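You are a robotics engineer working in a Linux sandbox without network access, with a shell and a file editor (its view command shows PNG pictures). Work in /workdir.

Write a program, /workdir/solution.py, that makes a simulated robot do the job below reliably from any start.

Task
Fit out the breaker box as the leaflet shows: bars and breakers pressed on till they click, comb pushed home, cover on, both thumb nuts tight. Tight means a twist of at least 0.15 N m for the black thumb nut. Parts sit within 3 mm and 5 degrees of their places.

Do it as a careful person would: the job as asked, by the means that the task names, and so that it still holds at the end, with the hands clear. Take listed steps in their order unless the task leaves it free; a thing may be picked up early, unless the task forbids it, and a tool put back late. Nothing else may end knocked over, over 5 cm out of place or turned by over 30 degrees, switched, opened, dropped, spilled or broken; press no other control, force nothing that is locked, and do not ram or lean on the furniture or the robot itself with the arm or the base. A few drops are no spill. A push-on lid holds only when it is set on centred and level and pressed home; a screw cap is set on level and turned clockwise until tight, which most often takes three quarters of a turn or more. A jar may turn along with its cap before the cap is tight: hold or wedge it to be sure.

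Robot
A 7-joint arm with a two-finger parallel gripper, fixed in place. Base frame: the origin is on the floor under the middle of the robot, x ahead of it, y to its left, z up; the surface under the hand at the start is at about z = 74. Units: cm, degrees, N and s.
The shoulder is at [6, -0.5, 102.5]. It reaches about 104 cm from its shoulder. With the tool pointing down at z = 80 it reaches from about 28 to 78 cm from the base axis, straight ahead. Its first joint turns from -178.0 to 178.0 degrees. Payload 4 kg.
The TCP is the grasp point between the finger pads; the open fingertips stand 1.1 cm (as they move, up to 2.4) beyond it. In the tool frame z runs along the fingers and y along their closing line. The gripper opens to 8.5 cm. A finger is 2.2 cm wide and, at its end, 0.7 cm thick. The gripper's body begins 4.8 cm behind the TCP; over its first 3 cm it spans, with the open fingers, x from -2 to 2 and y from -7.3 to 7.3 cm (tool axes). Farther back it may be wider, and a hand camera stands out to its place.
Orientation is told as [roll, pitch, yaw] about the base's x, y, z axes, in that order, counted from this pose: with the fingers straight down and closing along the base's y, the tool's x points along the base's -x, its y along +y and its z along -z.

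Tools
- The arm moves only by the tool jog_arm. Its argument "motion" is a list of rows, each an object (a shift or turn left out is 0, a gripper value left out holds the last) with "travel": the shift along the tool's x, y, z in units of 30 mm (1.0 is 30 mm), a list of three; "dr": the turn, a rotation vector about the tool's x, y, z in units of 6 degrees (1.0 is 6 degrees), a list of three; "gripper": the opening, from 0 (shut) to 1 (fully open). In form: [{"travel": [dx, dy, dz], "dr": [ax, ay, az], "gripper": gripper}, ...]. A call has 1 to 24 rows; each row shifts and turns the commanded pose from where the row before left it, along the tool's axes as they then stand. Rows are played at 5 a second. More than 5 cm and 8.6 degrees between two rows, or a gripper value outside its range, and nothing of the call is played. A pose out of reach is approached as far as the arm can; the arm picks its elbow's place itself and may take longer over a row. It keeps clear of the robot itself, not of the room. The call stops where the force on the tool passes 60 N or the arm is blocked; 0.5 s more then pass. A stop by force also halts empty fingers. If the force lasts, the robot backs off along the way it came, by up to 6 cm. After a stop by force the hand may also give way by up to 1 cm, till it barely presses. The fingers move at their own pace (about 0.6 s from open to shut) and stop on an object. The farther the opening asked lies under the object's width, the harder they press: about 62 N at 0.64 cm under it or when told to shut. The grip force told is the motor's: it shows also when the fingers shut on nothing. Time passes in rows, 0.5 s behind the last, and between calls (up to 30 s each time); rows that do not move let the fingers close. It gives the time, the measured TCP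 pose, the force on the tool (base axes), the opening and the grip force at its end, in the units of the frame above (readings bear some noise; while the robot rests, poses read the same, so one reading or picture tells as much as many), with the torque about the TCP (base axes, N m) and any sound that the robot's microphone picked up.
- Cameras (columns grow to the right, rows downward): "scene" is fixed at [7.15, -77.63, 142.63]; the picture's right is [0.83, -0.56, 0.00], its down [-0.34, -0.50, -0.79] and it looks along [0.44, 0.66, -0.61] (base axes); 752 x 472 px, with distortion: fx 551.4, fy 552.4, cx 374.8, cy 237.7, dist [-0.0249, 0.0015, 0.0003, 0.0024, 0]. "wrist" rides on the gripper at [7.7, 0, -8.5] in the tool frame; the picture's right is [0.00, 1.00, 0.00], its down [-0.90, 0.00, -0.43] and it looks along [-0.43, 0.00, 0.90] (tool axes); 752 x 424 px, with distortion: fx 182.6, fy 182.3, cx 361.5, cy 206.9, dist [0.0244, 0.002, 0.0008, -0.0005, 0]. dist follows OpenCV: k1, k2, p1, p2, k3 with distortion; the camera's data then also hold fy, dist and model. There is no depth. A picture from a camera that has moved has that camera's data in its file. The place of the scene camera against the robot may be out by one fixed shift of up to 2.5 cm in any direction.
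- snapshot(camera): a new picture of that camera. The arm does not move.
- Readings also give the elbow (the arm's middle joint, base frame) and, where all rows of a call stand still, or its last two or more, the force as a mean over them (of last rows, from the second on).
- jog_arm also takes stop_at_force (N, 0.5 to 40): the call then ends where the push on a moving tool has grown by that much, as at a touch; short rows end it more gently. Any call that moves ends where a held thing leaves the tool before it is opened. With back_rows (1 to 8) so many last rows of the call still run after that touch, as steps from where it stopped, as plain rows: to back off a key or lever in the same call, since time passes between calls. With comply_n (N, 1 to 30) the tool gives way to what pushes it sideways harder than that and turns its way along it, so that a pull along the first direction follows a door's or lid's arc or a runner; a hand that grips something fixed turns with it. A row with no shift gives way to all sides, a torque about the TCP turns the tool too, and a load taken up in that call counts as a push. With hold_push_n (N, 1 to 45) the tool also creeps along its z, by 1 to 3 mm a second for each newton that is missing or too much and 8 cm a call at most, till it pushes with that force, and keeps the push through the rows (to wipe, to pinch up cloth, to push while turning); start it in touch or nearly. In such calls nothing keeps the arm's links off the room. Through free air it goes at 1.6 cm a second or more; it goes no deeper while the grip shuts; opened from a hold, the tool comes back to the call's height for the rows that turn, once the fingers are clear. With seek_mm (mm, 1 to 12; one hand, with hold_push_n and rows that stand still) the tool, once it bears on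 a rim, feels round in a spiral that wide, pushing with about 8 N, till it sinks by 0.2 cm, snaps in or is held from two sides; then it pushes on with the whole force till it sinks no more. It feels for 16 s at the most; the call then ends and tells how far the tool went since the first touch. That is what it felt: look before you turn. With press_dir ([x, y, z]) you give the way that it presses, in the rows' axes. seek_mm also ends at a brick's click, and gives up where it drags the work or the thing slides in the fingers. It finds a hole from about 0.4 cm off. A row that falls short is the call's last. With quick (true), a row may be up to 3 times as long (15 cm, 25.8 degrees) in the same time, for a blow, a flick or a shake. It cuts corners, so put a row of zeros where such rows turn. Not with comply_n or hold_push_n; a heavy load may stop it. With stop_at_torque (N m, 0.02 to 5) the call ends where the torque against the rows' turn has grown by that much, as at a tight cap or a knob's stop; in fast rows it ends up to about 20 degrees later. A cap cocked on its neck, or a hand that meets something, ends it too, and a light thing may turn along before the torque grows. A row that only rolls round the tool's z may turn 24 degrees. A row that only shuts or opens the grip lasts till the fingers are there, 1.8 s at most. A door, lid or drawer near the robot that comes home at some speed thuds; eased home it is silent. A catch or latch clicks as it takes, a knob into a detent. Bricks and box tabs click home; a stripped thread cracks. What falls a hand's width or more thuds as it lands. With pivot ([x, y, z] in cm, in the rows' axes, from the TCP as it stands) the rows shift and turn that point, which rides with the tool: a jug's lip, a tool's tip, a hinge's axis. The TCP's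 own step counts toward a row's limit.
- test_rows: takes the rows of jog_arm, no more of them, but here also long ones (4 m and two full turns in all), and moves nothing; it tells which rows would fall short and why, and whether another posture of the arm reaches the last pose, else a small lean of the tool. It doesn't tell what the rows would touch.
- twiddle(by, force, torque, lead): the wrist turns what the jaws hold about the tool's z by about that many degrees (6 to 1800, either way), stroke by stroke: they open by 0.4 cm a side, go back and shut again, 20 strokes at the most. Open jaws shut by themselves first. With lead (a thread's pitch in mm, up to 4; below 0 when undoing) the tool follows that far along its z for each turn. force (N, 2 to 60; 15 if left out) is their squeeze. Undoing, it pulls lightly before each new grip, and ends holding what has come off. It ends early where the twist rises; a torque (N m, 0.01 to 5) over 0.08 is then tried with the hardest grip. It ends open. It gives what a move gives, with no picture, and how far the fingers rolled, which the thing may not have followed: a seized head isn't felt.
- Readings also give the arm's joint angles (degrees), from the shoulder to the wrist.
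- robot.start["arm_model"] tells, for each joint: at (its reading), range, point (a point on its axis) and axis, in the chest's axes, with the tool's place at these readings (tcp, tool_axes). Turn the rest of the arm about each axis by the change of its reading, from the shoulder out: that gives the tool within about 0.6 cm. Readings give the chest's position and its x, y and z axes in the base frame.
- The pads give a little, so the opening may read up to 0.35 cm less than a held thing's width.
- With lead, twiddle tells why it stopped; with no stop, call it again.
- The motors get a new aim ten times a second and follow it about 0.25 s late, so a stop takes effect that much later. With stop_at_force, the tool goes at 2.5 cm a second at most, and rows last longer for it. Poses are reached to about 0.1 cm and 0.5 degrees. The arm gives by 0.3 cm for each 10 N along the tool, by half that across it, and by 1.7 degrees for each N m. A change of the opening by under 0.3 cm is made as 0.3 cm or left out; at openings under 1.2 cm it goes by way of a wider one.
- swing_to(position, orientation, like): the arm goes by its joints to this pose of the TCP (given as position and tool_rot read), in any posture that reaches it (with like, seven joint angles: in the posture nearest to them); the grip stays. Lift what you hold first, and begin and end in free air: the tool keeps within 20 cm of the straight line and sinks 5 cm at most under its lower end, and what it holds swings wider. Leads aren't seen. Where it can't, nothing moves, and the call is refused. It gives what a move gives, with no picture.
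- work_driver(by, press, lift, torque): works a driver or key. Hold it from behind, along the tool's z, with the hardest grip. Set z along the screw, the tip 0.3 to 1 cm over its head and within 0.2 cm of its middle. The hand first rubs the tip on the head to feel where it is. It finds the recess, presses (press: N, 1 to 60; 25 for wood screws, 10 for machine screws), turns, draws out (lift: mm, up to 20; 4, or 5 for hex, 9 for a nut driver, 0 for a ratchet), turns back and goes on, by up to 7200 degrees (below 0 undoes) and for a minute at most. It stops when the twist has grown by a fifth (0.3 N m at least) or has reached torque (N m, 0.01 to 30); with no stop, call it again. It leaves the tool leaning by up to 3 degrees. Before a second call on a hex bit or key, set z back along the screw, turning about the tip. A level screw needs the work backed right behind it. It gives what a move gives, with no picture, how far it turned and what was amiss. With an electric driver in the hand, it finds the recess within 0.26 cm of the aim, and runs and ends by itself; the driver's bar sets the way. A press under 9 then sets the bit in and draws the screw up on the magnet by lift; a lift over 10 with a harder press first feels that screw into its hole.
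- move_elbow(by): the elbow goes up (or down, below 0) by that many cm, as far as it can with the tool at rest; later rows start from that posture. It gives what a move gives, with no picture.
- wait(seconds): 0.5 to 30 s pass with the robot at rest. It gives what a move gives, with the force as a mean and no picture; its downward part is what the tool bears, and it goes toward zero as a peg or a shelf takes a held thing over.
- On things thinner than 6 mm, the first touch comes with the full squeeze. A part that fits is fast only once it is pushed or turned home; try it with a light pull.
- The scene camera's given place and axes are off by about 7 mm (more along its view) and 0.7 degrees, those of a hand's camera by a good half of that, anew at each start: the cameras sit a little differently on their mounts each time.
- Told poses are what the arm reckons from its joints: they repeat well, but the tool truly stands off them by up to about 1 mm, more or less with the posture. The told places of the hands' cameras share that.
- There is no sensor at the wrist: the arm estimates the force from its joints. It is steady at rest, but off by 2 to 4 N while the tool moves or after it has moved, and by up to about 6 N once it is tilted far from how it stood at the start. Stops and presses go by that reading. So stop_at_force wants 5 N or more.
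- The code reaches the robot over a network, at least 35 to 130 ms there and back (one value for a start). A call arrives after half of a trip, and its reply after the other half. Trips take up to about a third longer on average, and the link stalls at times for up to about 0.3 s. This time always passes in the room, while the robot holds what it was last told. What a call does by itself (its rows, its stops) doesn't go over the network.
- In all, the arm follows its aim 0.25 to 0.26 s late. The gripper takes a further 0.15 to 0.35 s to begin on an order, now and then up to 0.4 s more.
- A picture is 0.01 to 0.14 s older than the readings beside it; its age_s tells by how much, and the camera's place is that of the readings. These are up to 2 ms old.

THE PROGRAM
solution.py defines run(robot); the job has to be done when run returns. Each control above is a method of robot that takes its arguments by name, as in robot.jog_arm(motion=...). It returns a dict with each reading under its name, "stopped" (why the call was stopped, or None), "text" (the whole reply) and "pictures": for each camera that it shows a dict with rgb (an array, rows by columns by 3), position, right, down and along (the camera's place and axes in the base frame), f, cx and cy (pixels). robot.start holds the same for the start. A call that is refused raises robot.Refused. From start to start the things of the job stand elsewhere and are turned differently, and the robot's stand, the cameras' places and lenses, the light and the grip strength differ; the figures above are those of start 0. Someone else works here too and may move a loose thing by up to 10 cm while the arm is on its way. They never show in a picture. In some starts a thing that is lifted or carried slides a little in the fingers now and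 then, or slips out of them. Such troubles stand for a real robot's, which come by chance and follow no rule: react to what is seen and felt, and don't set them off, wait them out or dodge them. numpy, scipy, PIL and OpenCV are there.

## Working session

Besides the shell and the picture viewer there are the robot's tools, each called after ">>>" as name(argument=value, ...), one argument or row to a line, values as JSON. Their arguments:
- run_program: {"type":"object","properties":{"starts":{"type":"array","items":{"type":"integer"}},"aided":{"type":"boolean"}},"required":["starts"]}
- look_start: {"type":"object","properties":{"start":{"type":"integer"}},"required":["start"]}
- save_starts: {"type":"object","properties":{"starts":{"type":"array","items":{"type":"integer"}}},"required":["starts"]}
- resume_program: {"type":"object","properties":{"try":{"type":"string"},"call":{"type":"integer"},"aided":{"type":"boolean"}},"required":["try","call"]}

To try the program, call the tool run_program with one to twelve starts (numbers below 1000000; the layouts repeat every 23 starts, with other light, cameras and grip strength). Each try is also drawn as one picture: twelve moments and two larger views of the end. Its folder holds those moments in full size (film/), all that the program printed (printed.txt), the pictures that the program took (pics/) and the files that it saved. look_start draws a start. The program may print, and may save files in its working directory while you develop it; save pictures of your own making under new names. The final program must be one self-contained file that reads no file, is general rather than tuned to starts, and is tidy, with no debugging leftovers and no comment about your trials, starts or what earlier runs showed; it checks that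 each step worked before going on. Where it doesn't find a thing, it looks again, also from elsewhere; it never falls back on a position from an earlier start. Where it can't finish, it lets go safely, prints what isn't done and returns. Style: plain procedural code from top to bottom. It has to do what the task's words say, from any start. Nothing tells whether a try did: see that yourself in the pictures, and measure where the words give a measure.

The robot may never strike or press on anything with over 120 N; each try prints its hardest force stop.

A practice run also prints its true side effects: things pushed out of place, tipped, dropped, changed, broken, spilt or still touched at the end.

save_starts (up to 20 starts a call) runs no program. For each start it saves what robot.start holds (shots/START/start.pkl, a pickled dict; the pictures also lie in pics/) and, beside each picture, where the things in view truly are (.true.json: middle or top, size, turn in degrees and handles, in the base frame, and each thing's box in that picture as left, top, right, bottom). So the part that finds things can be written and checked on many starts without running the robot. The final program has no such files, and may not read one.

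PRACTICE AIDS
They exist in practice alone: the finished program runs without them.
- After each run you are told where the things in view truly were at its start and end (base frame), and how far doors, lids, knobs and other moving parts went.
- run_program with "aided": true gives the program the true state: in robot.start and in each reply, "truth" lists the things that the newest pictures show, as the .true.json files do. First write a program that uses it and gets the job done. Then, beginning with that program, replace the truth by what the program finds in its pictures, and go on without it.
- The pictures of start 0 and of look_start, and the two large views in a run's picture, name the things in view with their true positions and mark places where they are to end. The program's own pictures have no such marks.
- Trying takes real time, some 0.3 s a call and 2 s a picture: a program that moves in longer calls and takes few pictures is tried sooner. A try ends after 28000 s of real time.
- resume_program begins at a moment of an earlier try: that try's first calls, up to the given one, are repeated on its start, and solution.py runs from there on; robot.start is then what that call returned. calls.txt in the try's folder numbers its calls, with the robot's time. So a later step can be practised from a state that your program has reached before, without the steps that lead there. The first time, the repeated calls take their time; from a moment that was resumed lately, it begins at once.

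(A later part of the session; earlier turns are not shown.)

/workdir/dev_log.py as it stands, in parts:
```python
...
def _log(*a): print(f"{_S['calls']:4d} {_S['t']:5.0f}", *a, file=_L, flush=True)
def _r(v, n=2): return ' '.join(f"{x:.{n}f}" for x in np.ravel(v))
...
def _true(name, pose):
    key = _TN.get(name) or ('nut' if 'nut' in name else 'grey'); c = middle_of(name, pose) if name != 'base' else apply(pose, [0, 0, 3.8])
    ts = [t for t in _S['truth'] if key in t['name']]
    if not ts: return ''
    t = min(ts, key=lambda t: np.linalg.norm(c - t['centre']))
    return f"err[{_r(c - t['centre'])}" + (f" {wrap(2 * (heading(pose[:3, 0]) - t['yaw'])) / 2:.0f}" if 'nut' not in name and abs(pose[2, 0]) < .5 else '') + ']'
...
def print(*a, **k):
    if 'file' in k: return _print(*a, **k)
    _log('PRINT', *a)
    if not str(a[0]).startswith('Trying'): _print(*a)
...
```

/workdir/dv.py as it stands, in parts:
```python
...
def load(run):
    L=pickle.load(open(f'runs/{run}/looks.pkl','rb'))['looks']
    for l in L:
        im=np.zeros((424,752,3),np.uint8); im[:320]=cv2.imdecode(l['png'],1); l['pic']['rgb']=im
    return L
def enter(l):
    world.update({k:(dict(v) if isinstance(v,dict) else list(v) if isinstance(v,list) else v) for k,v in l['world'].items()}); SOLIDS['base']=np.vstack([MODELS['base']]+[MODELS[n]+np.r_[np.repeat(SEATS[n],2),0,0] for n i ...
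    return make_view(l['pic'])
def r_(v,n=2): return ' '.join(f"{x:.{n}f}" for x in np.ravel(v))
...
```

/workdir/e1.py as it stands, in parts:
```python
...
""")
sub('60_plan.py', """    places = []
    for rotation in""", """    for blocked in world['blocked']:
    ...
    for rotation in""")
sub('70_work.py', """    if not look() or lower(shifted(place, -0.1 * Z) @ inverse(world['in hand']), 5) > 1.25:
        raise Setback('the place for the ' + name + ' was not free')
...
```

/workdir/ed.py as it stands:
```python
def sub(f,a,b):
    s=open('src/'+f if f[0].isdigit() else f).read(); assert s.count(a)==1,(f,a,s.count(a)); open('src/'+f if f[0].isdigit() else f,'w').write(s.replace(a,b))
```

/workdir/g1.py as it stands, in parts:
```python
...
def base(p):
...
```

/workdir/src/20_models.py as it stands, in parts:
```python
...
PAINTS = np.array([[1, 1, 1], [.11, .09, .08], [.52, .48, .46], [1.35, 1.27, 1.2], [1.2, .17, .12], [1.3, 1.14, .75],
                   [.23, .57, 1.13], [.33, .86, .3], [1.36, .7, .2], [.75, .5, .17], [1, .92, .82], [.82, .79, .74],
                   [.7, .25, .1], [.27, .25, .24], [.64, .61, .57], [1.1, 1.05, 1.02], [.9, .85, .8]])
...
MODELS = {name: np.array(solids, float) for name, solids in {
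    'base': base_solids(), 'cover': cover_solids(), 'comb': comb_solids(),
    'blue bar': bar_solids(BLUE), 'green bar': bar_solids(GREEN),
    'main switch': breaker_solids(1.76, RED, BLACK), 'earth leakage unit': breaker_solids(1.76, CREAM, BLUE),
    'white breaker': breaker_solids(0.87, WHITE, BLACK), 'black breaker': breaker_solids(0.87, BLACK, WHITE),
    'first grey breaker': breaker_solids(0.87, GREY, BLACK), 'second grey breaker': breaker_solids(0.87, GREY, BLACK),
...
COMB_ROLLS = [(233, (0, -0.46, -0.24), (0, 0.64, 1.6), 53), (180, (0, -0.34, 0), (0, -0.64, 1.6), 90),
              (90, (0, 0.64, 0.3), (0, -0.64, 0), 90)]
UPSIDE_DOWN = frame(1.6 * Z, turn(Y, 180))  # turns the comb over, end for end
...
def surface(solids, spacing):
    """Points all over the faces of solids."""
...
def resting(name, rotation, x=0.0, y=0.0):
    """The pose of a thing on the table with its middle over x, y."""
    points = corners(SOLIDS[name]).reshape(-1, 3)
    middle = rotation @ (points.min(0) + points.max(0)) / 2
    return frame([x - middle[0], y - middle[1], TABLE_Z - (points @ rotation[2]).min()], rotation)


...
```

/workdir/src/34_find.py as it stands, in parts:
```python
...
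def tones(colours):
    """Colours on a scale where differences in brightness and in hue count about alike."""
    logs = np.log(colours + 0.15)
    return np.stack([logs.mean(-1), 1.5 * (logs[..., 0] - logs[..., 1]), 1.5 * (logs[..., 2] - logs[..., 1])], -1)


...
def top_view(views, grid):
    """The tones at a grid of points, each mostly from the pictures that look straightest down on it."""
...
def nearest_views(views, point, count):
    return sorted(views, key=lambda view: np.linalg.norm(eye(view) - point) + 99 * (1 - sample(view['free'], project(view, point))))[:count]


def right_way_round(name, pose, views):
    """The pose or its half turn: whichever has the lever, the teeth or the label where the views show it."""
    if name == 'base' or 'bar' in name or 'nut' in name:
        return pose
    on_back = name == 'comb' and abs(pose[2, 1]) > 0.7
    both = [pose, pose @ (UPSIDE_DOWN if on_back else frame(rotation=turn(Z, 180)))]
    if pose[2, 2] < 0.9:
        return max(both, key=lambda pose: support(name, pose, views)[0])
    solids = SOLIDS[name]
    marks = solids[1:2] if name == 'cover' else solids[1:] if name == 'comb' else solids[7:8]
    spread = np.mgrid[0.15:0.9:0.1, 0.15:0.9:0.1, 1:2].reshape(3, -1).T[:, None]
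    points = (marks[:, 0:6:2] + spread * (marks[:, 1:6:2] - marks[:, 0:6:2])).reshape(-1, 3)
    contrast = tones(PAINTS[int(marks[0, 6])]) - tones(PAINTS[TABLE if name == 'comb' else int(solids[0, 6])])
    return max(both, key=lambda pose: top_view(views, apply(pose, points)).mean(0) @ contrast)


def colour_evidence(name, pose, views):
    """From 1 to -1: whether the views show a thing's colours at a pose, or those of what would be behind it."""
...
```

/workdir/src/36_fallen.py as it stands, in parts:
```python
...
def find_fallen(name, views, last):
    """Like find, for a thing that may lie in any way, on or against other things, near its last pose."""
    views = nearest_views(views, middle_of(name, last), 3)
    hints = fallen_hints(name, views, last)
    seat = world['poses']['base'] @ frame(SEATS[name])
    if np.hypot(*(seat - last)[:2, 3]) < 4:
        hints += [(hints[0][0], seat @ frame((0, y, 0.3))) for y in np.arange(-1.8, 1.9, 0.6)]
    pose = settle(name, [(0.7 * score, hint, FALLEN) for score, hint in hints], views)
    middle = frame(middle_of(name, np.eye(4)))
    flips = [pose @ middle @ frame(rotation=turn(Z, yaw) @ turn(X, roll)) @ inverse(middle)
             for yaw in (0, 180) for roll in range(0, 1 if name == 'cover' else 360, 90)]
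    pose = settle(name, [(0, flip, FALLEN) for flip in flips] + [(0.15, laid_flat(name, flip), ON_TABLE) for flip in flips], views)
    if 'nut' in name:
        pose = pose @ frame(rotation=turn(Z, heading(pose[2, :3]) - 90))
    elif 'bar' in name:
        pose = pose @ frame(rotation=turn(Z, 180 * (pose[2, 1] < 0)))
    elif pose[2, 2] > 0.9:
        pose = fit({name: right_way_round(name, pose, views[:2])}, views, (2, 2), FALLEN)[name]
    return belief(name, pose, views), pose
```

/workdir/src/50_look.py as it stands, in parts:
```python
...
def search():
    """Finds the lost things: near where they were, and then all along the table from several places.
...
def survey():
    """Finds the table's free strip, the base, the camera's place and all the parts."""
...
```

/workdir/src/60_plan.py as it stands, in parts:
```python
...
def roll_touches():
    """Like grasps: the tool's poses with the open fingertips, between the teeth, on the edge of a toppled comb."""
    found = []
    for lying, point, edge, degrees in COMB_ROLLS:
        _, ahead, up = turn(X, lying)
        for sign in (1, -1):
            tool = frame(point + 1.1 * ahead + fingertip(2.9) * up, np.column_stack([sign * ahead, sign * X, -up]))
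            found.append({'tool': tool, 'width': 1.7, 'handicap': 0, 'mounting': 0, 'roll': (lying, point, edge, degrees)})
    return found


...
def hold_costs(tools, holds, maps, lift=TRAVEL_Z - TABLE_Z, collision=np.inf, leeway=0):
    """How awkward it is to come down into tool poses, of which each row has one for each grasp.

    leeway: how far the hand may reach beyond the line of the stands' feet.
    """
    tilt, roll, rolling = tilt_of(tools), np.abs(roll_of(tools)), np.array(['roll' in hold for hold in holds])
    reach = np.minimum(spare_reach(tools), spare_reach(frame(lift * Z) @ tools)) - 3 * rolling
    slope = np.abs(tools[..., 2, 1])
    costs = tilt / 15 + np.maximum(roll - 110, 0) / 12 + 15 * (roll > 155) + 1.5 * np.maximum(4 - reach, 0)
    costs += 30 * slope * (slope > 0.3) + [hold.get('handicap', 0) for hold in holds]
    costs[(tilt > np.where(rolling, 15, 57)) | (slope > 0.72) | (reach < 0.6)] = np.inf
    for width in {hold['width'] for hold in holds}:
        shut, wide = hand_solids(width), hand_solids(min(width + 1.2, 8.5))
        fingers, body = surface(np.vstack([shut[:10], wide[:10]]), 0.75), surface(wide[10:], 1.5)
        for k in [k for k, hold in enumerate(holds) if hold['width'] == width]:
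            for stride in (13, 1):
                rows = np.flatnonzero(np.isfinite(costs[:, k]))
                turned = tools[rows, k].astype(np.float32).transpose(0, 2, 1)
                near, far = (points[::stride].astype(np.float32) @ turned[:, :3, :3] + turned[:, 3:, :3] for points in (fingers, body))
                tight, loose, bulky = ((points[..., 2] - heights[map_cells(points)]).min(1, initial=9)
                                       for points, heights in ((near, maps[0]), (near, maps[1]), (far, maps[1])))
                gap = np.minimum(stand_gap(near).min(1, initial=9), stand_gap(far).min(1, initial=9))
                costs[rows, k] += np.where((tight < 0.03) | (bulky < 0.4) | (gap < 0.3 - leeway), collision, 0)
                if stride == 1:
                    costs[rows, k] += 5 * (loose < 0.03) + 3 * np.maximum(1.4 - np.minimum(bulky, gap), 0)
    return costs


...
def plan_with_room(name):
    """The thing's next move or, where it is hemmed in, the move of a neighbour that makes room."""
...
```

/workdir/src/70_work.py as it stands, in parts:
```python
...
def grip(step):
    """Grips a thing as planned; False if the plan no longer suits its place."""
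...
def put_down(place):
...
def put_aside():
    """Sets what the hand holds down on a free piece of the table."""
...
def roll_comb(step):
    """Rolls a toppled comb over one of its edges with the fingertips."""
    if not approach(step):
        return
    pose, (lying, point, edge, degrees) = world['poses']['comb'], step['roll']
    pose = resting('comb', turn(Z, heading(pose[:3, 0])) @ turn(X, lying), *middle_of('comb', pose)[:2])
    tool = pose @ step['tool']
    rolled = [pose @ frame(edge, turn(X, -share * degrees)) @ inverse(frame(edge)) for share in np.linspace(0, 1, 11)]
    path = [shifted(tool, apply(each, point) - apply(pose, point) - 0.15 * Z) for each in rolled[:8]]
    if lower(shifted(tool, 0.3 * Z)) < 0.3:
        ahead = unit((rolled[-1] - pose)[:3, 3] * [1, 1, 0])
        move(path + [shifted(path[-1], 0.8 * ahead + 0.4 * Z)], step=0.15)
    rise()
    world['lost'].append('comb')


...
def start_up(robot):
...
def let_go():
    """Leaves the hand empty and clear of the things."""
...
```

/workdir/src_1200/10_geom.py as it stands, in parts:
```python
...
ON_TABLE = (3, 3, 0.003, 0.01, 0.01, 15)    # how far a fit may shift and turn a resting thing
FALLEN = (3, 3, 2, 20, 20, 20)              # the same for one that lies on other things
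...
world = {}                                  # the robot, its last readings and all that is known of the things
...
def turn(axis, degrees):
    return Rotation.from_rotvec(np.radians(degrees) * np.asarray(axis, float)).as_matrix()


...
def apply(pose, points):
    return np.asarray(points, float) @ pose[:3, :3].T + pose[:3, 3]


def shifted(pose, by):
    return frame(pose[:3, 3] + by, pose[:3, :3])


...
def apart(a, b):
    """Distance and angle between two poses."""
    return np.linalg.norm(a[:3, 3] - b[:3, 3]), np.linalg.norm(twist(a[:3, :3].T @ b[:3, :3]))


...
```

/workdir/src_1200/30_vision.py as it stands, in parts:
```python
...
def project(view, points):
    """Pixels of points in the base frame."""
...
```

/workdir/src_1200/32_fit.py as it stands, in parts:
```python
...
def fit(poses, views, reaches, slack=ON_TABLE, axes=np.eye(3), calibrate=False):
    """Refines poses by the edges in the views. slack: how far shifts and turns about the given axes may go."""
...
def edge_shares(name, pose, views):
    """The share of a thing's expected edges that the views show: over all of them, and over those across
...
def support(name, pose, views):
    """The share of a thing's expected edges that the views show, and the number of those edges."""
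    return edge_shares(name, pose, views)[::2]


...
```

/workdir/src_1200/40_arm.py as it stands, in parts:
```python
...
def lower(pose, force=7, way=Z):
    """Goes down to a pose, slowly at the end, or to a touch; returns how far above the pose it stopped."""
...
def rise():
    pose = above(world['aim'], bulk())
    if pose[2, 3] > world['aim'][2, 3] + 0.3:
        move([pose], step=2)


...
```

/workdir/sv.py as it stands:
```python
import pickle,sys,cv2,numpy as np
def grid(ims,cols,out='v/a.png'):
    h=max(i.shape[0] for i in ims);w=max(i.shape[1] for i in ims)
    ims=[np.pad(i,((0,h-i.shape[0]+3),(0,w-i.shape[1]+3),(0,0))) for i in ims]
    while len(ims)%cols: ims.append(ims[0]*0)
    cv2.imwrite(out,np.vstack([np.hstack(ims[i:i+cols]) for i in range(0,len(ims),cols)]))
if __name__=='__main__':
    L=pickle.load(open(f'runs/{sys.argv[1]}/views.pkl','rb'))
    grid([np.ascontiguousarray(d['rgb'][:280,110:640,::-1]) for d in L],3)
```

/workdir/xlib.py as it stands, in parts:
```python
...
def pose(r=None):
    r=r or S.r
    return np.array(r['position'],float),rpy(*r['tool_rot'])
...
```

```bash
cd /workdir; export OMP_NUM_THREADS=1 OPENBLAS_NUM_THREADS=1; cat > mkback.py <<'EOF'
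from dv import *
D=[]
for run in '036_start48 036_start53 036_start57 037_start91 038_start103 038_start108 038_start109 038_start81 038_start92 038_start95 038_start96 038_start99'.split():
    L=pickle.load(open(f'runs/{run}/looks.pkl','rb'))['looks']; seq=[]
    for i,l in enumerate(L):
        for t in l['truth']:
            if 'comb' in t['name']:
                if not seq or seq[-1][0]['centre']!=t['centre']: seq.append((t,[]))
                seq[-1][1].append(i)
    for k,(t,idx) in enumerate(seq):
        if not(t['tilt']==90 and abs(t['centre'][2]-75)<.11): continue
        under=None
        for d in (-1,1):
            j=k
            while 0<=j<len(seq) and seq[j][0]['tilt']==90 and abs(seq[j][0]['centre'][2]-75)<.11: j+=d
            if 0<=j<len(seq) and seq[j][0]['tilt'] in(0,180) and seq[j][0]['centre'][2]<74.9:
                u=np.array(seq[j][0]['centre'])-seq[j-d][0]['centre']
                if .5<np.hypot(*u[:2])<2.3 and under is None: under=u*(1 if seq[j][0]['tilt']==0 else -1)
        if under is None: continue
        yaw=t['yaw'] if (turn(Z,t['yaw'])@Y)@under>0 else t['yaw']+180
        D.append(dict(run=run,t=t,yaw=yaw,looks=[L[i] for i in idx[:4]],idx=idx[:4]))
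pickle.dump(D,open('back.pkl','wb')); print(len(D),[(d['run'][9:],len(d['idx'])) for d in D])
EOF
python mkback.py; cat > tb.py <<'EOF'
from dv import *
D=pickle.load(open('back.pkl','rb')); tiles=[]
for d in D:
    V=[]
    for l in d['looks']:
        im=np.zeros((424,752,3),np.uint8); im[:320]=cv2.imdecode(l['png'],1); l['pic']['rgb']=im; V.append(enter(l))
    if len(V)<4: continue
    world['poses'].pop('comb',None)
    p=resting('comb',turn(Z,d['yaw'])@turn(X,90),*d['t']['centre'][:2]); out=[]
    for vs in (V[:3],V[3:]):
        both=[fit({'comb':q},vs,(4,3,2,2))['comb'] for q in (p,p@UPSIDE_DOWN)]
        s=[support('comb',q,vs)[0] for q in both]; c=[colour_evidence('comb',q,vs) for q in both]; e=[edge_shares('comb',q,vs)[1] for q in both]
        out.append(f"s{s[0]-s[1]:+.2f} e{e[0]-e[1]:+.2f} c{c[0]-c[1]:+.2f}")
    print(d['run'][9:],d['idx'][0],' | '.join(out))
    if len(tiles)<40 and (not tiles or tiles[-1][0]!=d['run']):
        for v in (V[1],V[3]):
            px=project(v,np.array(d['t']['centre'])).astype(int); im=v['rgb'][max(px[1]-60,0):px[1]+60,max(px[0]-60,0):px[0]+60,::-1]; tiles.append((d['run'],cv2.resize(im,(300,300),interpolation=cv2.INTER_CUBIC)))
T=[t for _,t in tiles]; T+=[T[0]*0]*(-len(T)%6); cv2.imwrite('v/back.png',np.vstack([np.hstack(T[i:i+6]) for i in range(0,len(T),6)]))
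EOF
python tb.py
```

```text
49 [('48', 4), ('48', 3), ('53', 1), ('57', 3), ('91', 4), ('91', 4), ('91', 4), ('91', 4), ('91', 4), ('103', 1), ('103', 4), ('108', 4), ('108', 4), ('108', 4), ('108', 1), ('109', 4), ('109', 4), ('109', 4), ('81', 4), ('81', 4), ('81', 4), ('81', 4), ('81', 4), ('81', 4), ('81', 4), ('81', 4), ('81', 4), ('81', 4), ('81', 4), ('81', 4), ('92', 4), ('92', 4), ('92', 4), ('92', 4), ('92', 4), ('95', 4), ('96', 4), ('96', 4), ('96', 4), ('96', 4), ('96', 4), ('96', 4), ('99', 1), ('99', 4), ('99', 4), ('99', 4), ('99', 4), ('99', 4), ('99', 1)]
48 15 s+0.05 e+0.02 c+0.01 | s-0.02 e-0.10 c-0.02
91 67 s+0.05 e+0.06 c+0.01 | s+0.22 e+0.20 c+0.02
91 79 s-0.01 e-0.02 c+0.00 | s+0.20 e+0.24 c+0.03
91 87 s+0.00 e-0.02 c+0.01 | s+0.19 e+0.20 c+0.02
91 95 s+0.00 e-0.00 c+0.01 | s+0.19 e+0.12 c+0.03
91 99 s-0.00 e-0.00 c+0.00 | s+0.21 e+0.17 c+0.03
103 118 s+0.00 e-0.00 c-0.00 | s+0.01 e+0.01 c+0.04
108 115 s+0.00 e-0.00 c+0.01 | s+0.03 e+0.02 c+0.05
108 127 s+0.06 e+0.15 c+0.00 | s+0.03 e+0.02 c+0.04
108 131 s+0.07 e+0.23 c+0.00 | s-0.00 e+0.00 c+0.02
109 137 s+0.01 e+0.01 c+0.01 | s+0.03 e-0.03 c-0.01
109 141 s+0.02 e+0.01 c+0.01 | s+0.04 e-0.03 c-0.00
109 145 s+0.01 e-0.00 c+0.01 | s+0.05 e-0.03 c-0.02
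81 193 s+0.03 e+0.00 c+0.01 | s+0.17 e+0.21 c+0.02
81 197 s-0.00 e-0.01 c+0.01 | s+0.18 e+0.23 c+0.03
81 205 s+0.03 e+0.02 c+0.01 | s+0.17 e+0.23 c+0.03
81 209 s+0.04 e+0.00 c+0.01 | s+0.13 e+0.14 c+0.02
81 213 s+0.04 e+0.01 c+0.01 | s+0.17 e+0.21 c+0.02
81 217 s+0.06 e+0.01 c+0.01 | s+0.16 e+0.21 c+0.01
81 221 s+0.07 e+0.06 c+0.01 | s+0.13 e+0.14 c+0.02
81 225 s+0.05 e+0.05 c+0.01 | s+0.17 e+0.21 c+0.01
81 229 s+0.07 e+0.03 c+0.01 | s+0.14 e+0.16 c+0.01
81 233 s+0.04 e+0.06 c+0.02 | s+0.16 e+0.20 c+0.01
81 237 s+0.06 e+0.07 c+0.02 | s+0.13 e+0.15 c+0.01
81 241 s+0.09 e+0.08 c+0.02 | s+0.00 e-0.00 c+0.01
92 134 s+0.03 e+0.04 c-0.00 | s+0.08 e+0.01 c+0.04
92 142 s+0.05 e+0.08 c-0.00 | s-0.01 e+0.01 c+0.03
92 146 s-0.00 e-0.00 c+0.00 | s+0.10 e+0.02 c+0.04
92 154 s+0.00 e-0.00 c-0.00 | s+0.00 e+0.01 c+0.03
92 158 s+0.00 e+0.02 c+0.00 | s+0.00 e+0.01 c+0.03
95 119 s+0.05 e+0.16 c+0.01 | s+0.25 e+0.19 c+0.00
96 151 s+0.06 e+0.17 c+0.02 | s+0.22 e+0.18 c+0.02
96 155 s+0.08 e+0.26 c+0.02 | s+0.20 e+0.16 c+0.02
96 159 s+0.07 e+0.09 c+0.02 | s+0.20 e+0.13 c+0.03
96 163 s+0.04 e+0.03 c+0.02 | s+0.22 e+0.17 c+0.02
96 167 s+0.06 e+0.07 c+0.01 | s+0.19 e+0.11 c+0.03
96 179 s+0.06 e+0.08 c+0.02 | s+0.20 e+0.15 c+0.02
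99 130 s+0.09 e+0.15 c+0.01 | s+0.05 e+0.01 c+0.04
99 134 s+0.08 e+0.15 c+0.01 | s+0.02 e+0.01 c+0.03
99 138 s+0.09 e+0.26 c+0.01 | s+0.00 e+0.00 c+0.01
99 146 s+0.10 e+0.30 c+0.01 | s+0.19 e+0.11 c+0.01
99 150 s+0.10 e+0.22 c+0.01 | s+0.00 e+0.00 c+0.01
```

View /workdir/v/back.png

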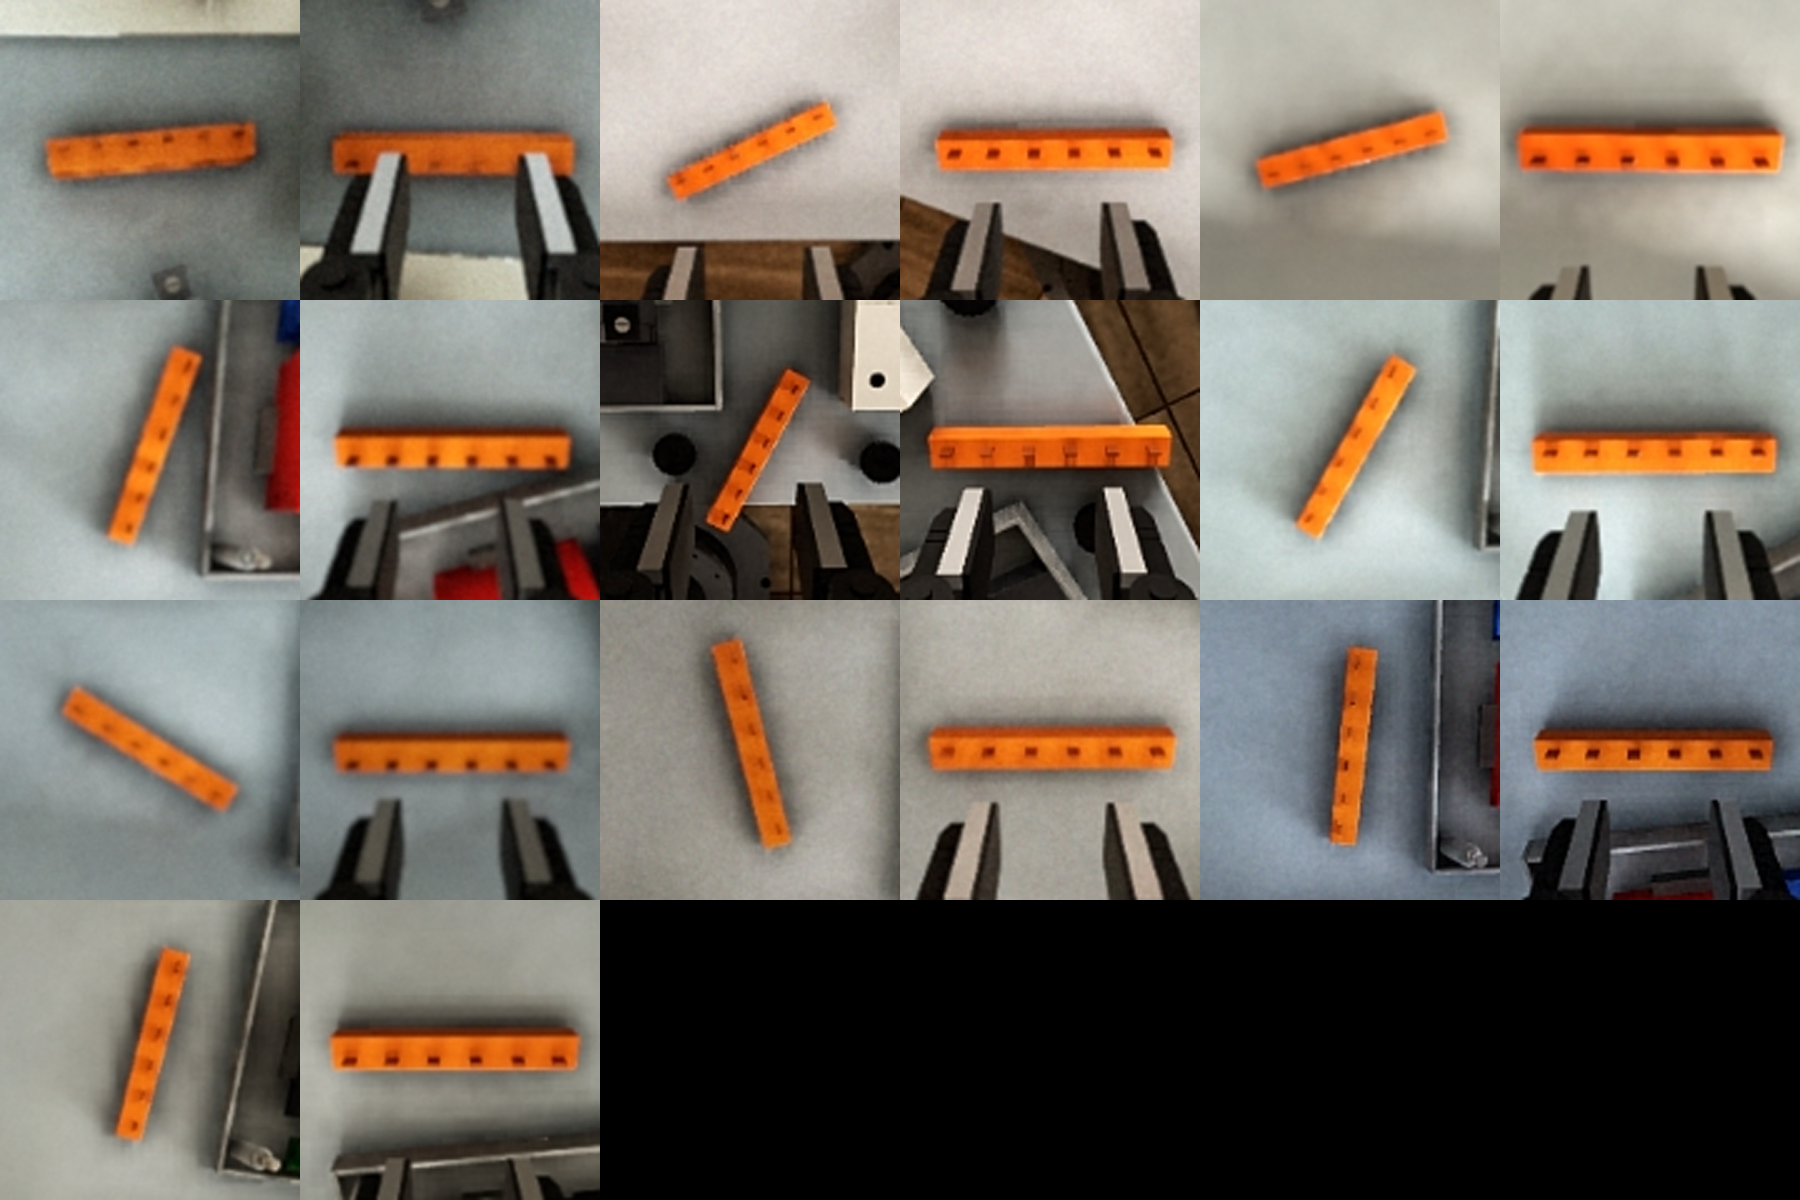

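```bash
cd /workdir; export OMP_NUM_THREADS=1 OPENBLAS_NUM_THREADS=1; cat > tb.py <<'EOF'
from dv import *
D=pickle.load(open('back.pkl','rb')); R=[]
def dark(q,vs):
    pts=surface(MODELS['comb'][1:],0.15)
    return sum((top_view([v],apply(q,pts*[1,1,1]+.925*X*np.where(pts[:,:1]>0,-1,1)))-top_view([v],apply(q,pts)))[:,0].mean() for v in vs)/len(vs)
for d in D:
    V=[]
    for l in d['looks']:
        im=np.zeros((424,752,3),np.uint8); im[:320]=cv2.imdecode(l['png'],1); l['pic']['rgb']=im; V.append(enter(l))
    if len(V)<4: continue
    world['poses'].pop('comb',None)
    p=resting('comb',turn(Z,d['yaw'])@turn(X,90),*d['t']['centre'][:2]); out=[]
    for vs in (V[:3],V[3:]):
        for s in (p,p@UPSIDE_DOWN):
            q=fit({'comb':s},vs,(4,3,2,2))['comb']
            if s is not p: q=q@UPSIDE_DOWN
            out.append(dark(q,vs)-dark(q@UPSIDE_DOWN,vs))
    R.append(out); print(d['run'][9:],d['idx'][0],r_(out,3),end=' | ')
print((np.array(R)>0).mean(0))
EOF
python tb.py
```

```text
48 15 0.141 0.139 -0.051 -0.009 | 91 67 0.212 0.212 0.362 0.362 | 91 79 0.224 0.224 0.338 0.339 | 91 87 0.223 0.223 0.382 0.382 | 91 95 0.230 0.230 0.407 0.406 | 91 99 0.239 0.239 0.422 0.423 | 103 118 0.182 0.182 0.295 0.286 | 108 115 0.175 0.171 0.331 0.328 | 108 127 0.138 0.138 0.313 0.307 | 108 131 0.173 0.172 0.129 0.129 | 109 137 0.166 0.167 -0.116 -0.089 | 109 141 0.111 0.118 -0.139 -0.124 | 109 145 0.127 0.131 -0.105 -0.078 | 81 193 0.226 0.225 0.363 0.366 | 81 197 0.186 0.186 0.365 0.365 | 81 205 0.183 0.179 0.409 0.409 | 81 209 0.225 0.225 0.387 0.387 | 81 213 0.189 0.192 0.383 0.384 | 81 217 0.191 0.192 0.400 0.400 | 81 221 0.173 0.173 0.387 0.387 | 81 225 0.191 0.194 0.364 0.364 | 81 229 0.205 0.202 0.360 0.360 | 81 233 0.175 0.175 0.339 0.336 | 81 237 0.150 0.149 0.365 0.364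 | 81 241 0.139 0.138 0.341 0.341 | 92 134 0.203 0.202 0.294 0.294 | 92 142 0.171 0.171 0.332 0.330 | 92 146 0.182 0.182 0.273 0.273 | 92 154 0.194 0.194 0.253 0.249 | 92 158 0.153 0.153 0.245 0.244 | 95 119 0.223 0.224 0.350 0.350 | 96 151 0.305 0.304 0.552 0.558 | 96 155 0.294 0.294 0.541 0.538 | 96 159 0.274 0.276 0.584 0.583 | 96 163 0.247 0.249 0.525 0.524 | 96 167 0.261 0.268 0.508 0.508 | 96 179 0.297 0.296 0.507 0.505 | 99 130 0.186 0.186 0.318 0.296 | 99 134 0.230 0.230 0.318 0.277 | 99 138 0.255 0.255 0.284 0.284 | 99 146 0.252 0.253 0.366 0.365 | 99 150 0.245 0.245 0.229 0.230 | [1.        1.        0.9047619 0.9047619]
```

```bash
cd /workdir; export OMP_NUM_THREADS=1 OPENBLAS_NUM_THREADS=1; cat > /tmp/e.py <<'EOF'
from ed import sub
sub('34_find.py','''    if pose[2, 2] < 0.9:
        return max(both''','''    if pose[2, 2] < 0.9 and not on_back:
        return max(both''')
sub('34_find.py','''    contrast = tones(PAINTS[int(marks[0, 6])]) - tones(PAINTS[TABLE if name == 'comb' else int(solids[0, 6])])
''','''    behind = TABLE if name == 'comb' and not on_back else int(solids[0, 6])
    contrast = tones(PAINTS[int(marks[0, 6])]) - tones(PAINTS[behind])
''')
sub('34_find.py',"abs(pose[2, 1]) > 0.7","pose[2, 1] > 0.7")
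sub('36_fallen.py','''    elif pose[2, 2] > 0.9:
''','''    elif pose[2, 2] > 0.9 or name == 'comb' and pose[2, 1] > 0.7:
''')
EOF
python /tmp/e.py; cat > tb.py <<'EOF'
from dv import *
D=pickle.load(open('back.pkl','rb')); R=[]
for d in D:
    V=[]
    for l in d['looks']:
        im=np.zeros((424,752,3),np.uint8); im[:320]=cv2.imdecode(l['png'],1); l['pic']['rgb']=im; V.append(enter(l))
    if len(V)<4: continue
    world['poses'].pop('comb',None)
    p=resting('comb',turn(Z,d['yaw'])@turn(X,90),*d['t']['centre'][:2]); out=[]; vs=nearest_views(V[:3],p[:3,3],3)
    for s in (p,p@UPSIDE_DOWN):
        for sl in (ON_TABLE,FALLEN):
            q=fit({'comb':s},vs,(4,3,2,2),sl)['comb']; out.append(apart(right_way_round('comb',q,vs[:2]),p)[1]<90)
    R.append(out)
print(np.array(R).mean(0))
EOF
python tb.py; cat sc1.py
```

```text
[1. 1. 1. 1.]


def _until_ready(name):
    for _ in range(8):
        try:
            rise(); search()
            if world['held']: put_aside()
            step = plan_with_room(name)
            if 'roll' in step: roll_comb(step)
            elif step['seat'] is not None: break
            elif grip(step): put_down(step['place'])
        except Setback as e: _log('SETBACK', e)
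    rise(); world['lost'].append(name); search(); _log('READY', name, _r(world['poses'][name][2, :3], 1), _true(name, world['poses'][name]))
def _run(robot):
    global grip_faces
    start_up(robot); survey(); P = world['poses']
    try:
        P['comb'] = P['comb'] @ frame(1.6 * Z, turn(Y, 180)); _until_ready('comb')
        P['first nut'] = P['first nut'] @ frame(1.4 * Z, turn(Y, 180)); _until_ready('first nut'); _until_ready('first nut')
        faces = grip_faces
        for name, rows in (('earth leakage unit', (4, 5)), ('white breaker', (4, 5)), ('main switch', (3,))):
            grip_faces = lambda n: [(*f[:4], f[4] + 60 * (i not in rows and n == name)) for i, f in enumerate(faces(n))]
            holds = [h for h in grasps(name) if h['handicap'] < 50]; maps = height_maps(name); tools = np.array([h['tool'] for h in holds]); grip_faces = faces
            here = hold_costs((P[name] @ tools)[None], holds, maps)[0]
            places = free_places(name, [turn(X, 90), turn(X, -90)] if rows == (3,) or P[name][2, 2] > .7 else [turn(Y, 90), turn(Y, -90)], maps)
            total = here + hold_costs(places[:, None] @ tools, holds, maps) + edge_costs(places)[:, None]; r, k = np.unravel_index(total.argmin(), total.shape)
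            _log('FORCED', name, total.min(), _r(P[name][2, :3], 0), _r(places[r, 2, :3], 0))
            try:
                if np.isfinite(total.min()) and within_reach(P[name] @ tools[k], places[r] @ tools[k]) and grip(dict(holds[k], name=name, pick=tools[k], place=places[r], seat=None)): put_down(places[r])
            except Setback as e: _log('SETBACK', e)
            rise(); world['lost'].append(name); _until_ready(name)
    except Stuck as e: _log('STUCK', e)
    let_go()
```

```bash
cd /workdir; cat > /tmp/e.py <<'EOF'
from ed import sub
sub('60_plan.py',"        _, ahead, up = turn(X, lying)\n","        _, ahead, up = turn(X, lying + 17)  # leaning ahead, the tips bear on the very edge at first\n")
sub('60_plan.py',"np.where(rolling, 15, 57)","np.where(rolling, 28, 57)")
sub('20_models.py',"(90, (0, 0.64, 0.3), (0, -0.64, 0), 90)","(90, (0, 0.64, 0.42), (0, -0.64, 0), 90)")
sub('70_work.py',"    if lower(shifted(tool, 0.3 * Z)) < 0.3:\n        ahead","    if lower(shifted(tool, 0.35 * Z)) < 0.3:\n        ahead")
EOF
python /tmp/e.py; cat > sc2.py <<'EOF'


def _until_ready(name):
    for _ in range(6):
        try:
            rise(); search()
            if world['held']: put_aside()
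            step = plan_with_room(name)
            if not step: return _log('NOPLAN')
            if 'roll' in step: roll_comb(step)
            elif step['seat'] is not None: break
            elif grip(step): put_down(step['place'])
        except Setback as e: _log('SETBACK', e)
    _log('READY', name, _r(world['poses'][name][2, :3], 1), _true(name, world['poses'][name]))
def _run(robot):
    start_up(robot); survey(); P = world['poses']; world['part'] = 'comb'
    try:
        for _ in range(4):
            P['comb'] = P['comb'] @ UPSIDE_DOWN; _until_ready('comb')
    except Stuck as e: _log('STUCK', e)
    let_go()
EOF
python build.py script=sc2.py; export OMP_NUM_THREADS=1; python ts.py 036_start57
```

```text
Traceback (most recent call last):
  File "/workdir/ts.py", line 14, in <module>
    _,e,d=m['roll']; P[j]=laid_flat(j,P[j]@frame(e,turn(X,-d))@inverse(frame(e))); out[-1]+='roll'+r_(P[j][2,:3],0); continue
    ^^^^^
ValueError: too many values to unpack (expected 3)
```

```bash
cd /workdir; export OMP_NUM_THREADS=1; sed -i "s/_,e,d=m\['roll'\]/_,_,e,d=m['roll']/" ts.py; python ts.py 036_start57
```

```text
comb 90 71 41 75 w1.6 t20>t20 up0 1 0 | w1.7 t17>Sroll0 0 1 | w1.3 t0>S
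comb 180 71 41 75 w1.3 t20>t20 up0 0 -1 | w1.7 t17>Sroll0 1 0 | w1.7 t17>Sroll0 0 1 | w1.3 t15>S
Traceback (most recent call last):
  File "/workdir/ts.py", line 11, in <module>
    m=plan_with_room(n); j=m['name']; A=P[j]@m['pick']; b=m['place']@m['tool']
                           ~^^^^^^^^
TypeError: 'NoneType' object is not subscriptable
```

>>> run_program(
  starts=[96,99,109,92],
  aided=true,
)

```text
start 96: the program ran to its end; ended at 480 s after 267 calls; force stops 0; side effects: none; picture: runs/039_start96/film.png
truly, at the start (base frame, cm): breaker box base middle [67.2, -8.4, 77.8], turned -89.0 degrees; orange comb busbar middle [72.1, 30.3, 74.8], turned 90.0 degrees; breaker box cover middle [65.8, -45.7, 76.7], turned 81.0 degrees; red main switch middle [72.1, 8.7, 77.5], turned -98.0 degrees; earth leakage unit middle [72.3, 14.7, 77.5], turned -86.0 degrees; white breaker middle [59.6, 18.2, 77.5], turned -78.0 degrees; grey breaker middle [60.2, 7.1, 77.5], turned -84.0 degrees; grey breaker middle [60.6, 23.8, 77.5], turned -83.0 degrees; black breaker middle [61.6, 11.8, 77.5], turned -95.0 degrees; blue neutral bar middle [58.0, 37.5, 74.7], turned -161.0 degrees; green earth bar middle [63.8, 34.3, 75.1], turned -100.0 degrees; black thumb nut middle [64.2, -28.5, 74.7], turned -118.0 degrees; black thumb nut middle [69.7, -27.0, 74.7], turned -118.0 degrees
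truly, at the end (base frame, cm): breaker box base middle [67.2, -8.4, 77.8], turned -89.0 degrees; orange comb busbar middle [69.2, 31.2, 74.8], turned 75.0 degrees; breaker box cover middle [65.8, -45.7, 76.7], turned 81.0 degrees; red main switch middle [72.1, 8.7, 77.5], turned -98.0 degrees; earth leakage unit middle [72.3, 14.7, 77.5], turned -86.0 degrees; white breaker middle [59.6, 18.2, 77.5], turned -78.0 degrees; grey breaker middle [60.2, 7.1, 77.5], turned -84.0 degrees; grey breaker middle [60.6, 23.8, 77.5], turned -83.0 degrees; black breaker middle [61.6, 11.8, 77.5], turned -95.0 degrees; blue neutral bar middle [58.0, 37.5, 74.7], turned -161.0 degrees; green earth bar middle [63.8, 34.3, 75.1], turned -100.0 degrees; black thumb nut middle [64.2, -28.5, 74.7], turned -118.0 degrees; black thumb nut middle [69.7, -27.0, 74.7], turned -118.0 degrees; leaflet middle [87.6, 36.0, 87.3], turned 90.0 degrees

start 99: the program ran to its end; ended at 640 s after 349 calls; force stops 0; side effects: none; picture: runs/039_start99/film.png
truly, at the start (base frame, cm): breaker box base middle [60.5, 0.9, 77.8], turned 81.0 degrees; orange comb busbar middle [67.7, 34.4, 74.8], turned -97.0 degrees; breaker box cover middle [63.5, -30.0, 76.7], turned -90.0 degrees; red main switch middle [68.4, 18.1, 77.5], turned -87.0 degrees; earth leakage unit middle [68.5, 25.0, 77.5], turned -90.0 degrees; white breaker middle [55.0, 28.3, 77.5], turned -83.0 degrees; grey breaker middle [57.1, 18.1, 77.5], turned -75.0 degrees; grey breaker middle [59.3, 33.9, 77.5], turned -71.0 degrees; black breaker middle [55.8, 23.7, 77.5], turned -81.0 degrees; blue neutral bar middle [62.0, 50.6, 74.7], turned 114.0 degrees; green earth bar middle [61.0, 41.3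, 74.7], turned 167.0 degrees; black thumb nut middle [51.2, -14.8, 74.7], turned -114.0 degrees; black thumb nut middle [68.2, -15.6, 74.7], turned -85.0 degrees
truly, at the end (base frame, cm): breaker box base middle [60.5, 0.9, 77.8], turned 81.0 degrees; orange comb busbar middle [59.9, -51.3, 74.8], turned 73.0 degrees; breaker box cover middle [63.5, -30.0, 76.7], turned -90.0 degrees; red main switch middle [68.4, 18.1, 77.5], turned -87.0 degrees; earth leakage unit middle [68.5, 25.0, 77.5], turned -90.0 degrees; white breaker middle [55.0, 28.3, 77.5], turned -83.0 degrees; grey breaker middle [57.1, 18.1, 77.5], turned -75.0 degrees; grey breaker middle [59.3, 33.9, 77.5], turned -70.0 degrees; black breaker middle [55.8, 23.7, 77.5], turned -81.0 degrees; blue neutral bar middle [62.0, 50.6, 74.7], turned 114.0 degrees; green earth bar middle [61.0, 41.3, 74.7], turned 167.0 degrees; black thumb nut middle [51.2, -14.8, 74.7], turned -114.0 degrees; black thumb nut middle [68.2, -15.6, 74.7], turned -85.0 degrees; leaflet middle [82.6, -44.0, 87.3], turned 90.0 degrees

start 109: the program ran to its end; ended at 617 s after 355 calls; force stops 0; side effects: none; picture: runs/039_start109/film.png
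truly, at the start (base frame, cm): breaker box base middle [58.2, -5.6, 77.8], turned -90.0 degrees; orange comb busbar middle [62.6, 35.8, 74.8], turned -105.0 degrees; breaker box cover middle [58.5, -35.0, 76.7], turned -90.0 degrees; red main switch middle [53.2, 45.6, 75.8], turned 84.0 degrees; earth leakage unit middle [60.9, 17.2, 75.8], turned 140.0 degrees; white breaker middle [51.8, 22.1, 77.5], turned -77.0 degrees; grey breaker middle [51.0, 12.0, 77.5], turned -73.0 degrees; grey breaker middle [53.6, 29.5, 77.5], turned -103.0 degrees; black breaker middle [50.5, 16.8, 77.5], turned -84.0 degrees; blue neutral bar middle [47.1, 35.9, 74.7], turned -100.0 degrees; green earth bar middle [52.7, 36.1, 75.1], turned -117.0 degrees; black thumb nut middle [46.7, -26.6, 74.7], turned -25.0 degrees; black thumb nut middle [47.3, -13.5, 74.7], turned 180.0 degrees; leaflet middle [77.4, -4.0, 87.3], turned -90.0 degrees
truly, at the end (base frame, cm): breaker box base middle [58.2, -5.6, 77.8], turned -90.0 degrees; orange comb busbar middle [59.9, 35.2, 74.8], turned 76.0 degrees; breaker box cover middle [58.5, -35.0, 76.7], turned -90.0 degrees; red main switch middle [53.2, 45.6, 75.8], turned 84.0 degrees; earth leakage unit middle [60.9, 17.2, 75.8], turned 140.0 degrees; white breaker middle [51.8, 22.1, 77.5], turned -77.0 degrees; grey breaker middle [51.0, 12.0, 77.5], turned -73.0 degrees; grey breaker middle [53.6, 29.6, 77.5], turned -103.0 degrees; black breaker middle [50.5, 16.8, 77.5], turned -84.0 degrees; blue neutral bar middle [47.1, 35.9, 74.7], turned -100.0 degrees; green earth bar middle [52.7, 36.1, 75.1], turned -117.0 degrees; black thumb nut middle [46.7, -26.6, 74.7], turned -25.0 degrees; black thumb nut middle [47.3, -13.5,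 74.7], turned 180.0 degrees; leaflet middle [77.6, 41.0, 87.3], turned 90.0 degrees

start 92: the program ran to its end; ended at 357 s after 206 calls; force stops 0; side effects: none; picture: runs/039_start92/film.png
truly, at the start (base frame, cm): breaker box base middle [57.6, -17.8, 77.8], turned -94.0 degrees; orange comb busbar middle [49.7, 29.7, 74.8], turned -12.0 degrees; breaker box cover middle [58.5, -45.0, 76.7], turned -90.0 degrees; red main switch middle [62.0, 2.4, 77.5], turned -86.0 degrees; earth leakage unit middle [61.7, 9.8, 77.5], turned -82.0 degrees; white breaker middle [49.8, 12.1, 77.5], turned -96.0 degrees; grey breaker middle [54.5, -3.2, 77.5], turned -84.0 degrees; grey breaker middle [51.7, 22.1, 77.5], turned -92.0 degrees; black breaker middle [50.9, 5.8, 77.5], turned -90.0 degrees; blue neutral bar middle [62.5, 33.3, 74.7], turned 179.0 degrees; green earth bar middle [60.8, 22.9, 74.7], turned -112.0 degrees; black thumb nut middle [45.4, -26.1, 74.7], turned 73.0 degrees; black thumb nut middle [47.2, -33.2, 74.7], turned 113.0 degrees; leaflet middle [77.4, -14.0, 87.3], turned -90.0 degrees
truly, at the end (base frame, cm): breaker box base middle [57.6, -17.8, 77.8], turned -94.0 degrees; orange comb busbar middle [49.6, 30.0, 74.8], turned -12.0 degrees; breaker box cover middle [58.5, -45.0, 76.7], turned -90.0 degrees; red main switch middle [62.0, 2.4, 77.5], turned -86.0 degrees; earth leakage unit middle [61.7, 9.8, 77.5], turned -82.0 degrees; white breaker middle [49.8, 12.1, 77.5], turned -96.0 degrees; grey breaker middle [54.5, -3.2, 77.5], turned -84.0 degrees; grey breaker middle [51.7, 22.2, 77.5], turned -92.0 degrees; black breaker middle [50.9, 5.8, 77.5], turned -90.0 degrees; blue neutral bar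 middle [62.5, 33.3, 74.7], turned 179.0 degrees; green earth bar middle [60.8, 22.9, 74.7], turned -112.0 degrees; black thumb nut middle [45.4, -26.1, 74.7], turned 73.0 degrees; black thumb nut middle [47.2, -33.2, 74.7], turned 113.0 degrees; leaflet middle [77.6, 31.0, 87.3], turned 90.0 degrees
```

```bash
cd /workdir; cat > rolls.sh <<'EOF'
for f in runs/$1_start*/log.txt; do awk -v f=$f '/ rolled \(/{r=$0; sub(/.*rolled /,"",r); getline; getline; t=$0; sub(/.*comb /,"",t); sub(/ in base.*/,"",t); print substr(f,15,3), substr(r,1,5), e, t} /look#.*True comb q/{e=$0; sub(/.*err/,"",e)} /READY|NOPLAN|SETBACK|STUCK|Error/{print}' $f; done | cut -c1-150
EOF
bash rolls.sh 039
```

```text
109 (180, [0.13 -0.28 -0.00 -1] {(61.9, 36.0, 75.0): 90}
109 (90,  [0.13 -0.24 0.04 -0] {(60.1, 36.2, 74.8): 0}
 101   166 READY comb -0.0 0.0 1.0 err[0.12 -0.16 -0.00 0]
 111   192 SETBACK the fingers missed the comb
109 (180, [0.10 -0.17 -0.00 -0] {(56.4, 54.4, 75.0): 90}
109 (90,  [0.06 -0.17 0.04 -0] {(60.2, 37.4, 74.8): 0}
 193   330 READY comb -0.0 0.0 1.0 err[0.11 -0.18 0.00 0]
109 (180, [0.16 -0.21 -0.00 -0] {(60.8, 35.0, 75.0): 90}
109 (90,  [0.12 -0.22 0.04 0] {(60.0, 36.1, 74.8): 0}
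 265   454 READY comb -0.0 0.0 1.0 err[0.13 -0.15 -0.00 -1]
109 (180, [0.18 -0.19 -0.00 -0] {(60.3, 36.0, 75.0): 90}
 312   546 SETBACK it slipped out of the fingers
109 (90,  [0.08 -0.26 0.04 1] q0.86/64 d[0.01 -0.00 -0.06 /0.0 -0.2 0.0] err[0.03 -0.23 0.04 1]
109 (90,  [0.03 -0.23 0.04 1]  355   617 END real 571 cpu 125
92/ (180, [-0.05 0.02 0.00 -0] {(49.5, 28.8, 75.0): 90}
92/ (90,  [-0.06 -0.32 -0.14 0] {(49.7, 29.5, 74.8): 0}
  85   139 READY comb -0.0 0.0 1.0 err[0.01 -0.03 0.00 -0]
92/ (180, [-0.00 -0.04 0.00 0] {(49.5, 28.7, 75.0): 90}
92/ (90,  [-0.08 -0.14 -0.01 0] {(49.7, 29.7, 74.8): 0}
 125   210 READY comb 0.0 0.0 1.0 err[-0.00 0.04 -0.00 -0]
92/ (180, [0.00 0.04 -0.00 -0] {(49.4, 28.9, 75.0): 90}
92/ (90,  [-0.01 -0.20 -0.06 1] {(49.6, 29.9, 74.8): 0}
 165   279 READY comb -0.0 0.0 1.0 err[-0.02 -0.02 0.00 0]
92/ (180, [-0.06 -0.05 0.00 0] {(49.4, 29.0, 75.0): 90}
92/ (90,  [-0.01 -0.13 -0.03 1] {(49.6, 30.0, 74.8): 0}
 205   346 READY comb -0.0 0.0 1.0 err[0.02 0.05 -0.00 0]
  56    97 SETBACK it slipped out of the fingers
96/ (180, [0.08 -0.03 -0.00 -0] {(66.6, 42.4, 75.0): 90}
96/ (90,  [0.11 -0.07 0.04 -0] {(71.7, 35.5, 75.0): 90}
96/ (90,  [0.22 -0.02 0.03 0]  145   263 SEARCH ['comb']
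 156   272 READY comb -0.0 0.0 1.0 err[0.02 -0.07 -0.00 -0]
96/ (180, [0.12 -0.02 -0.00 0] {(66.6, 42.3, 75.0): 90}
 200   362 SETBACK the fingers missed the comb
96/ (90,  [0.08 -0.07 0.04 0] {(70.2, 31.0, 75.0): 90}
96/ (90,  [0.15 -0.09 0.04 -0]  255   462 SEARCH ['comb']
 266   469 READY comb -0.0 0.0 1.0 err[0.12 0.00 0.00 -0]
99/ (180, [0.11 0.07 -0.00 -0] {(66.8, 34.5, 75.0): 90}
  81   153 SETBACK it slipped out of the fingers
99/ (90,  [0.09 0.07 0.04 -0] {(59.4, -49.9, 74.8): 0}
 112   199 READY comb -0.0 0.0 1.0 err[0.16 0.08 0.00 0]
99/ (180, [0.10 0.06 0.00 1] {(60.2, -49.2, 75.0): 90}
99/ (90,  [0.17 0.05 0.04 0] {(62.6, -48.5, 74.8): 0}
 185   332 READY comb -0.0 0.0 1.0 err[0.15 0.05 0.00 0]
99/ (180, [0.05 0.09 -0.00 0] {(61.9, -47.7, 75.0): 90}
99/ (90,  [0.14 0.01 0.04 -0] {(60.8, -50.1, 75.0): 90}
99/ (90,  [0.10 0.08 0.04 -0] {(59.8, -49.8, 74.8): 0}
 276   496 READY comb 0.0 0.0 1.0 err[0.11 0.04 0.00 -1]
99/ (180, [0.03 0.11 0.00 -0] {(60.3, -50.9, 75.0): 90}
99/ (90,  [0.09 0.01 0.04 -0] {(59.9, -51.3, 74.8): 0}
 348   627 READY comb -0.0 0.0 1.0 err[0.18 0.07 0.00 0]
```

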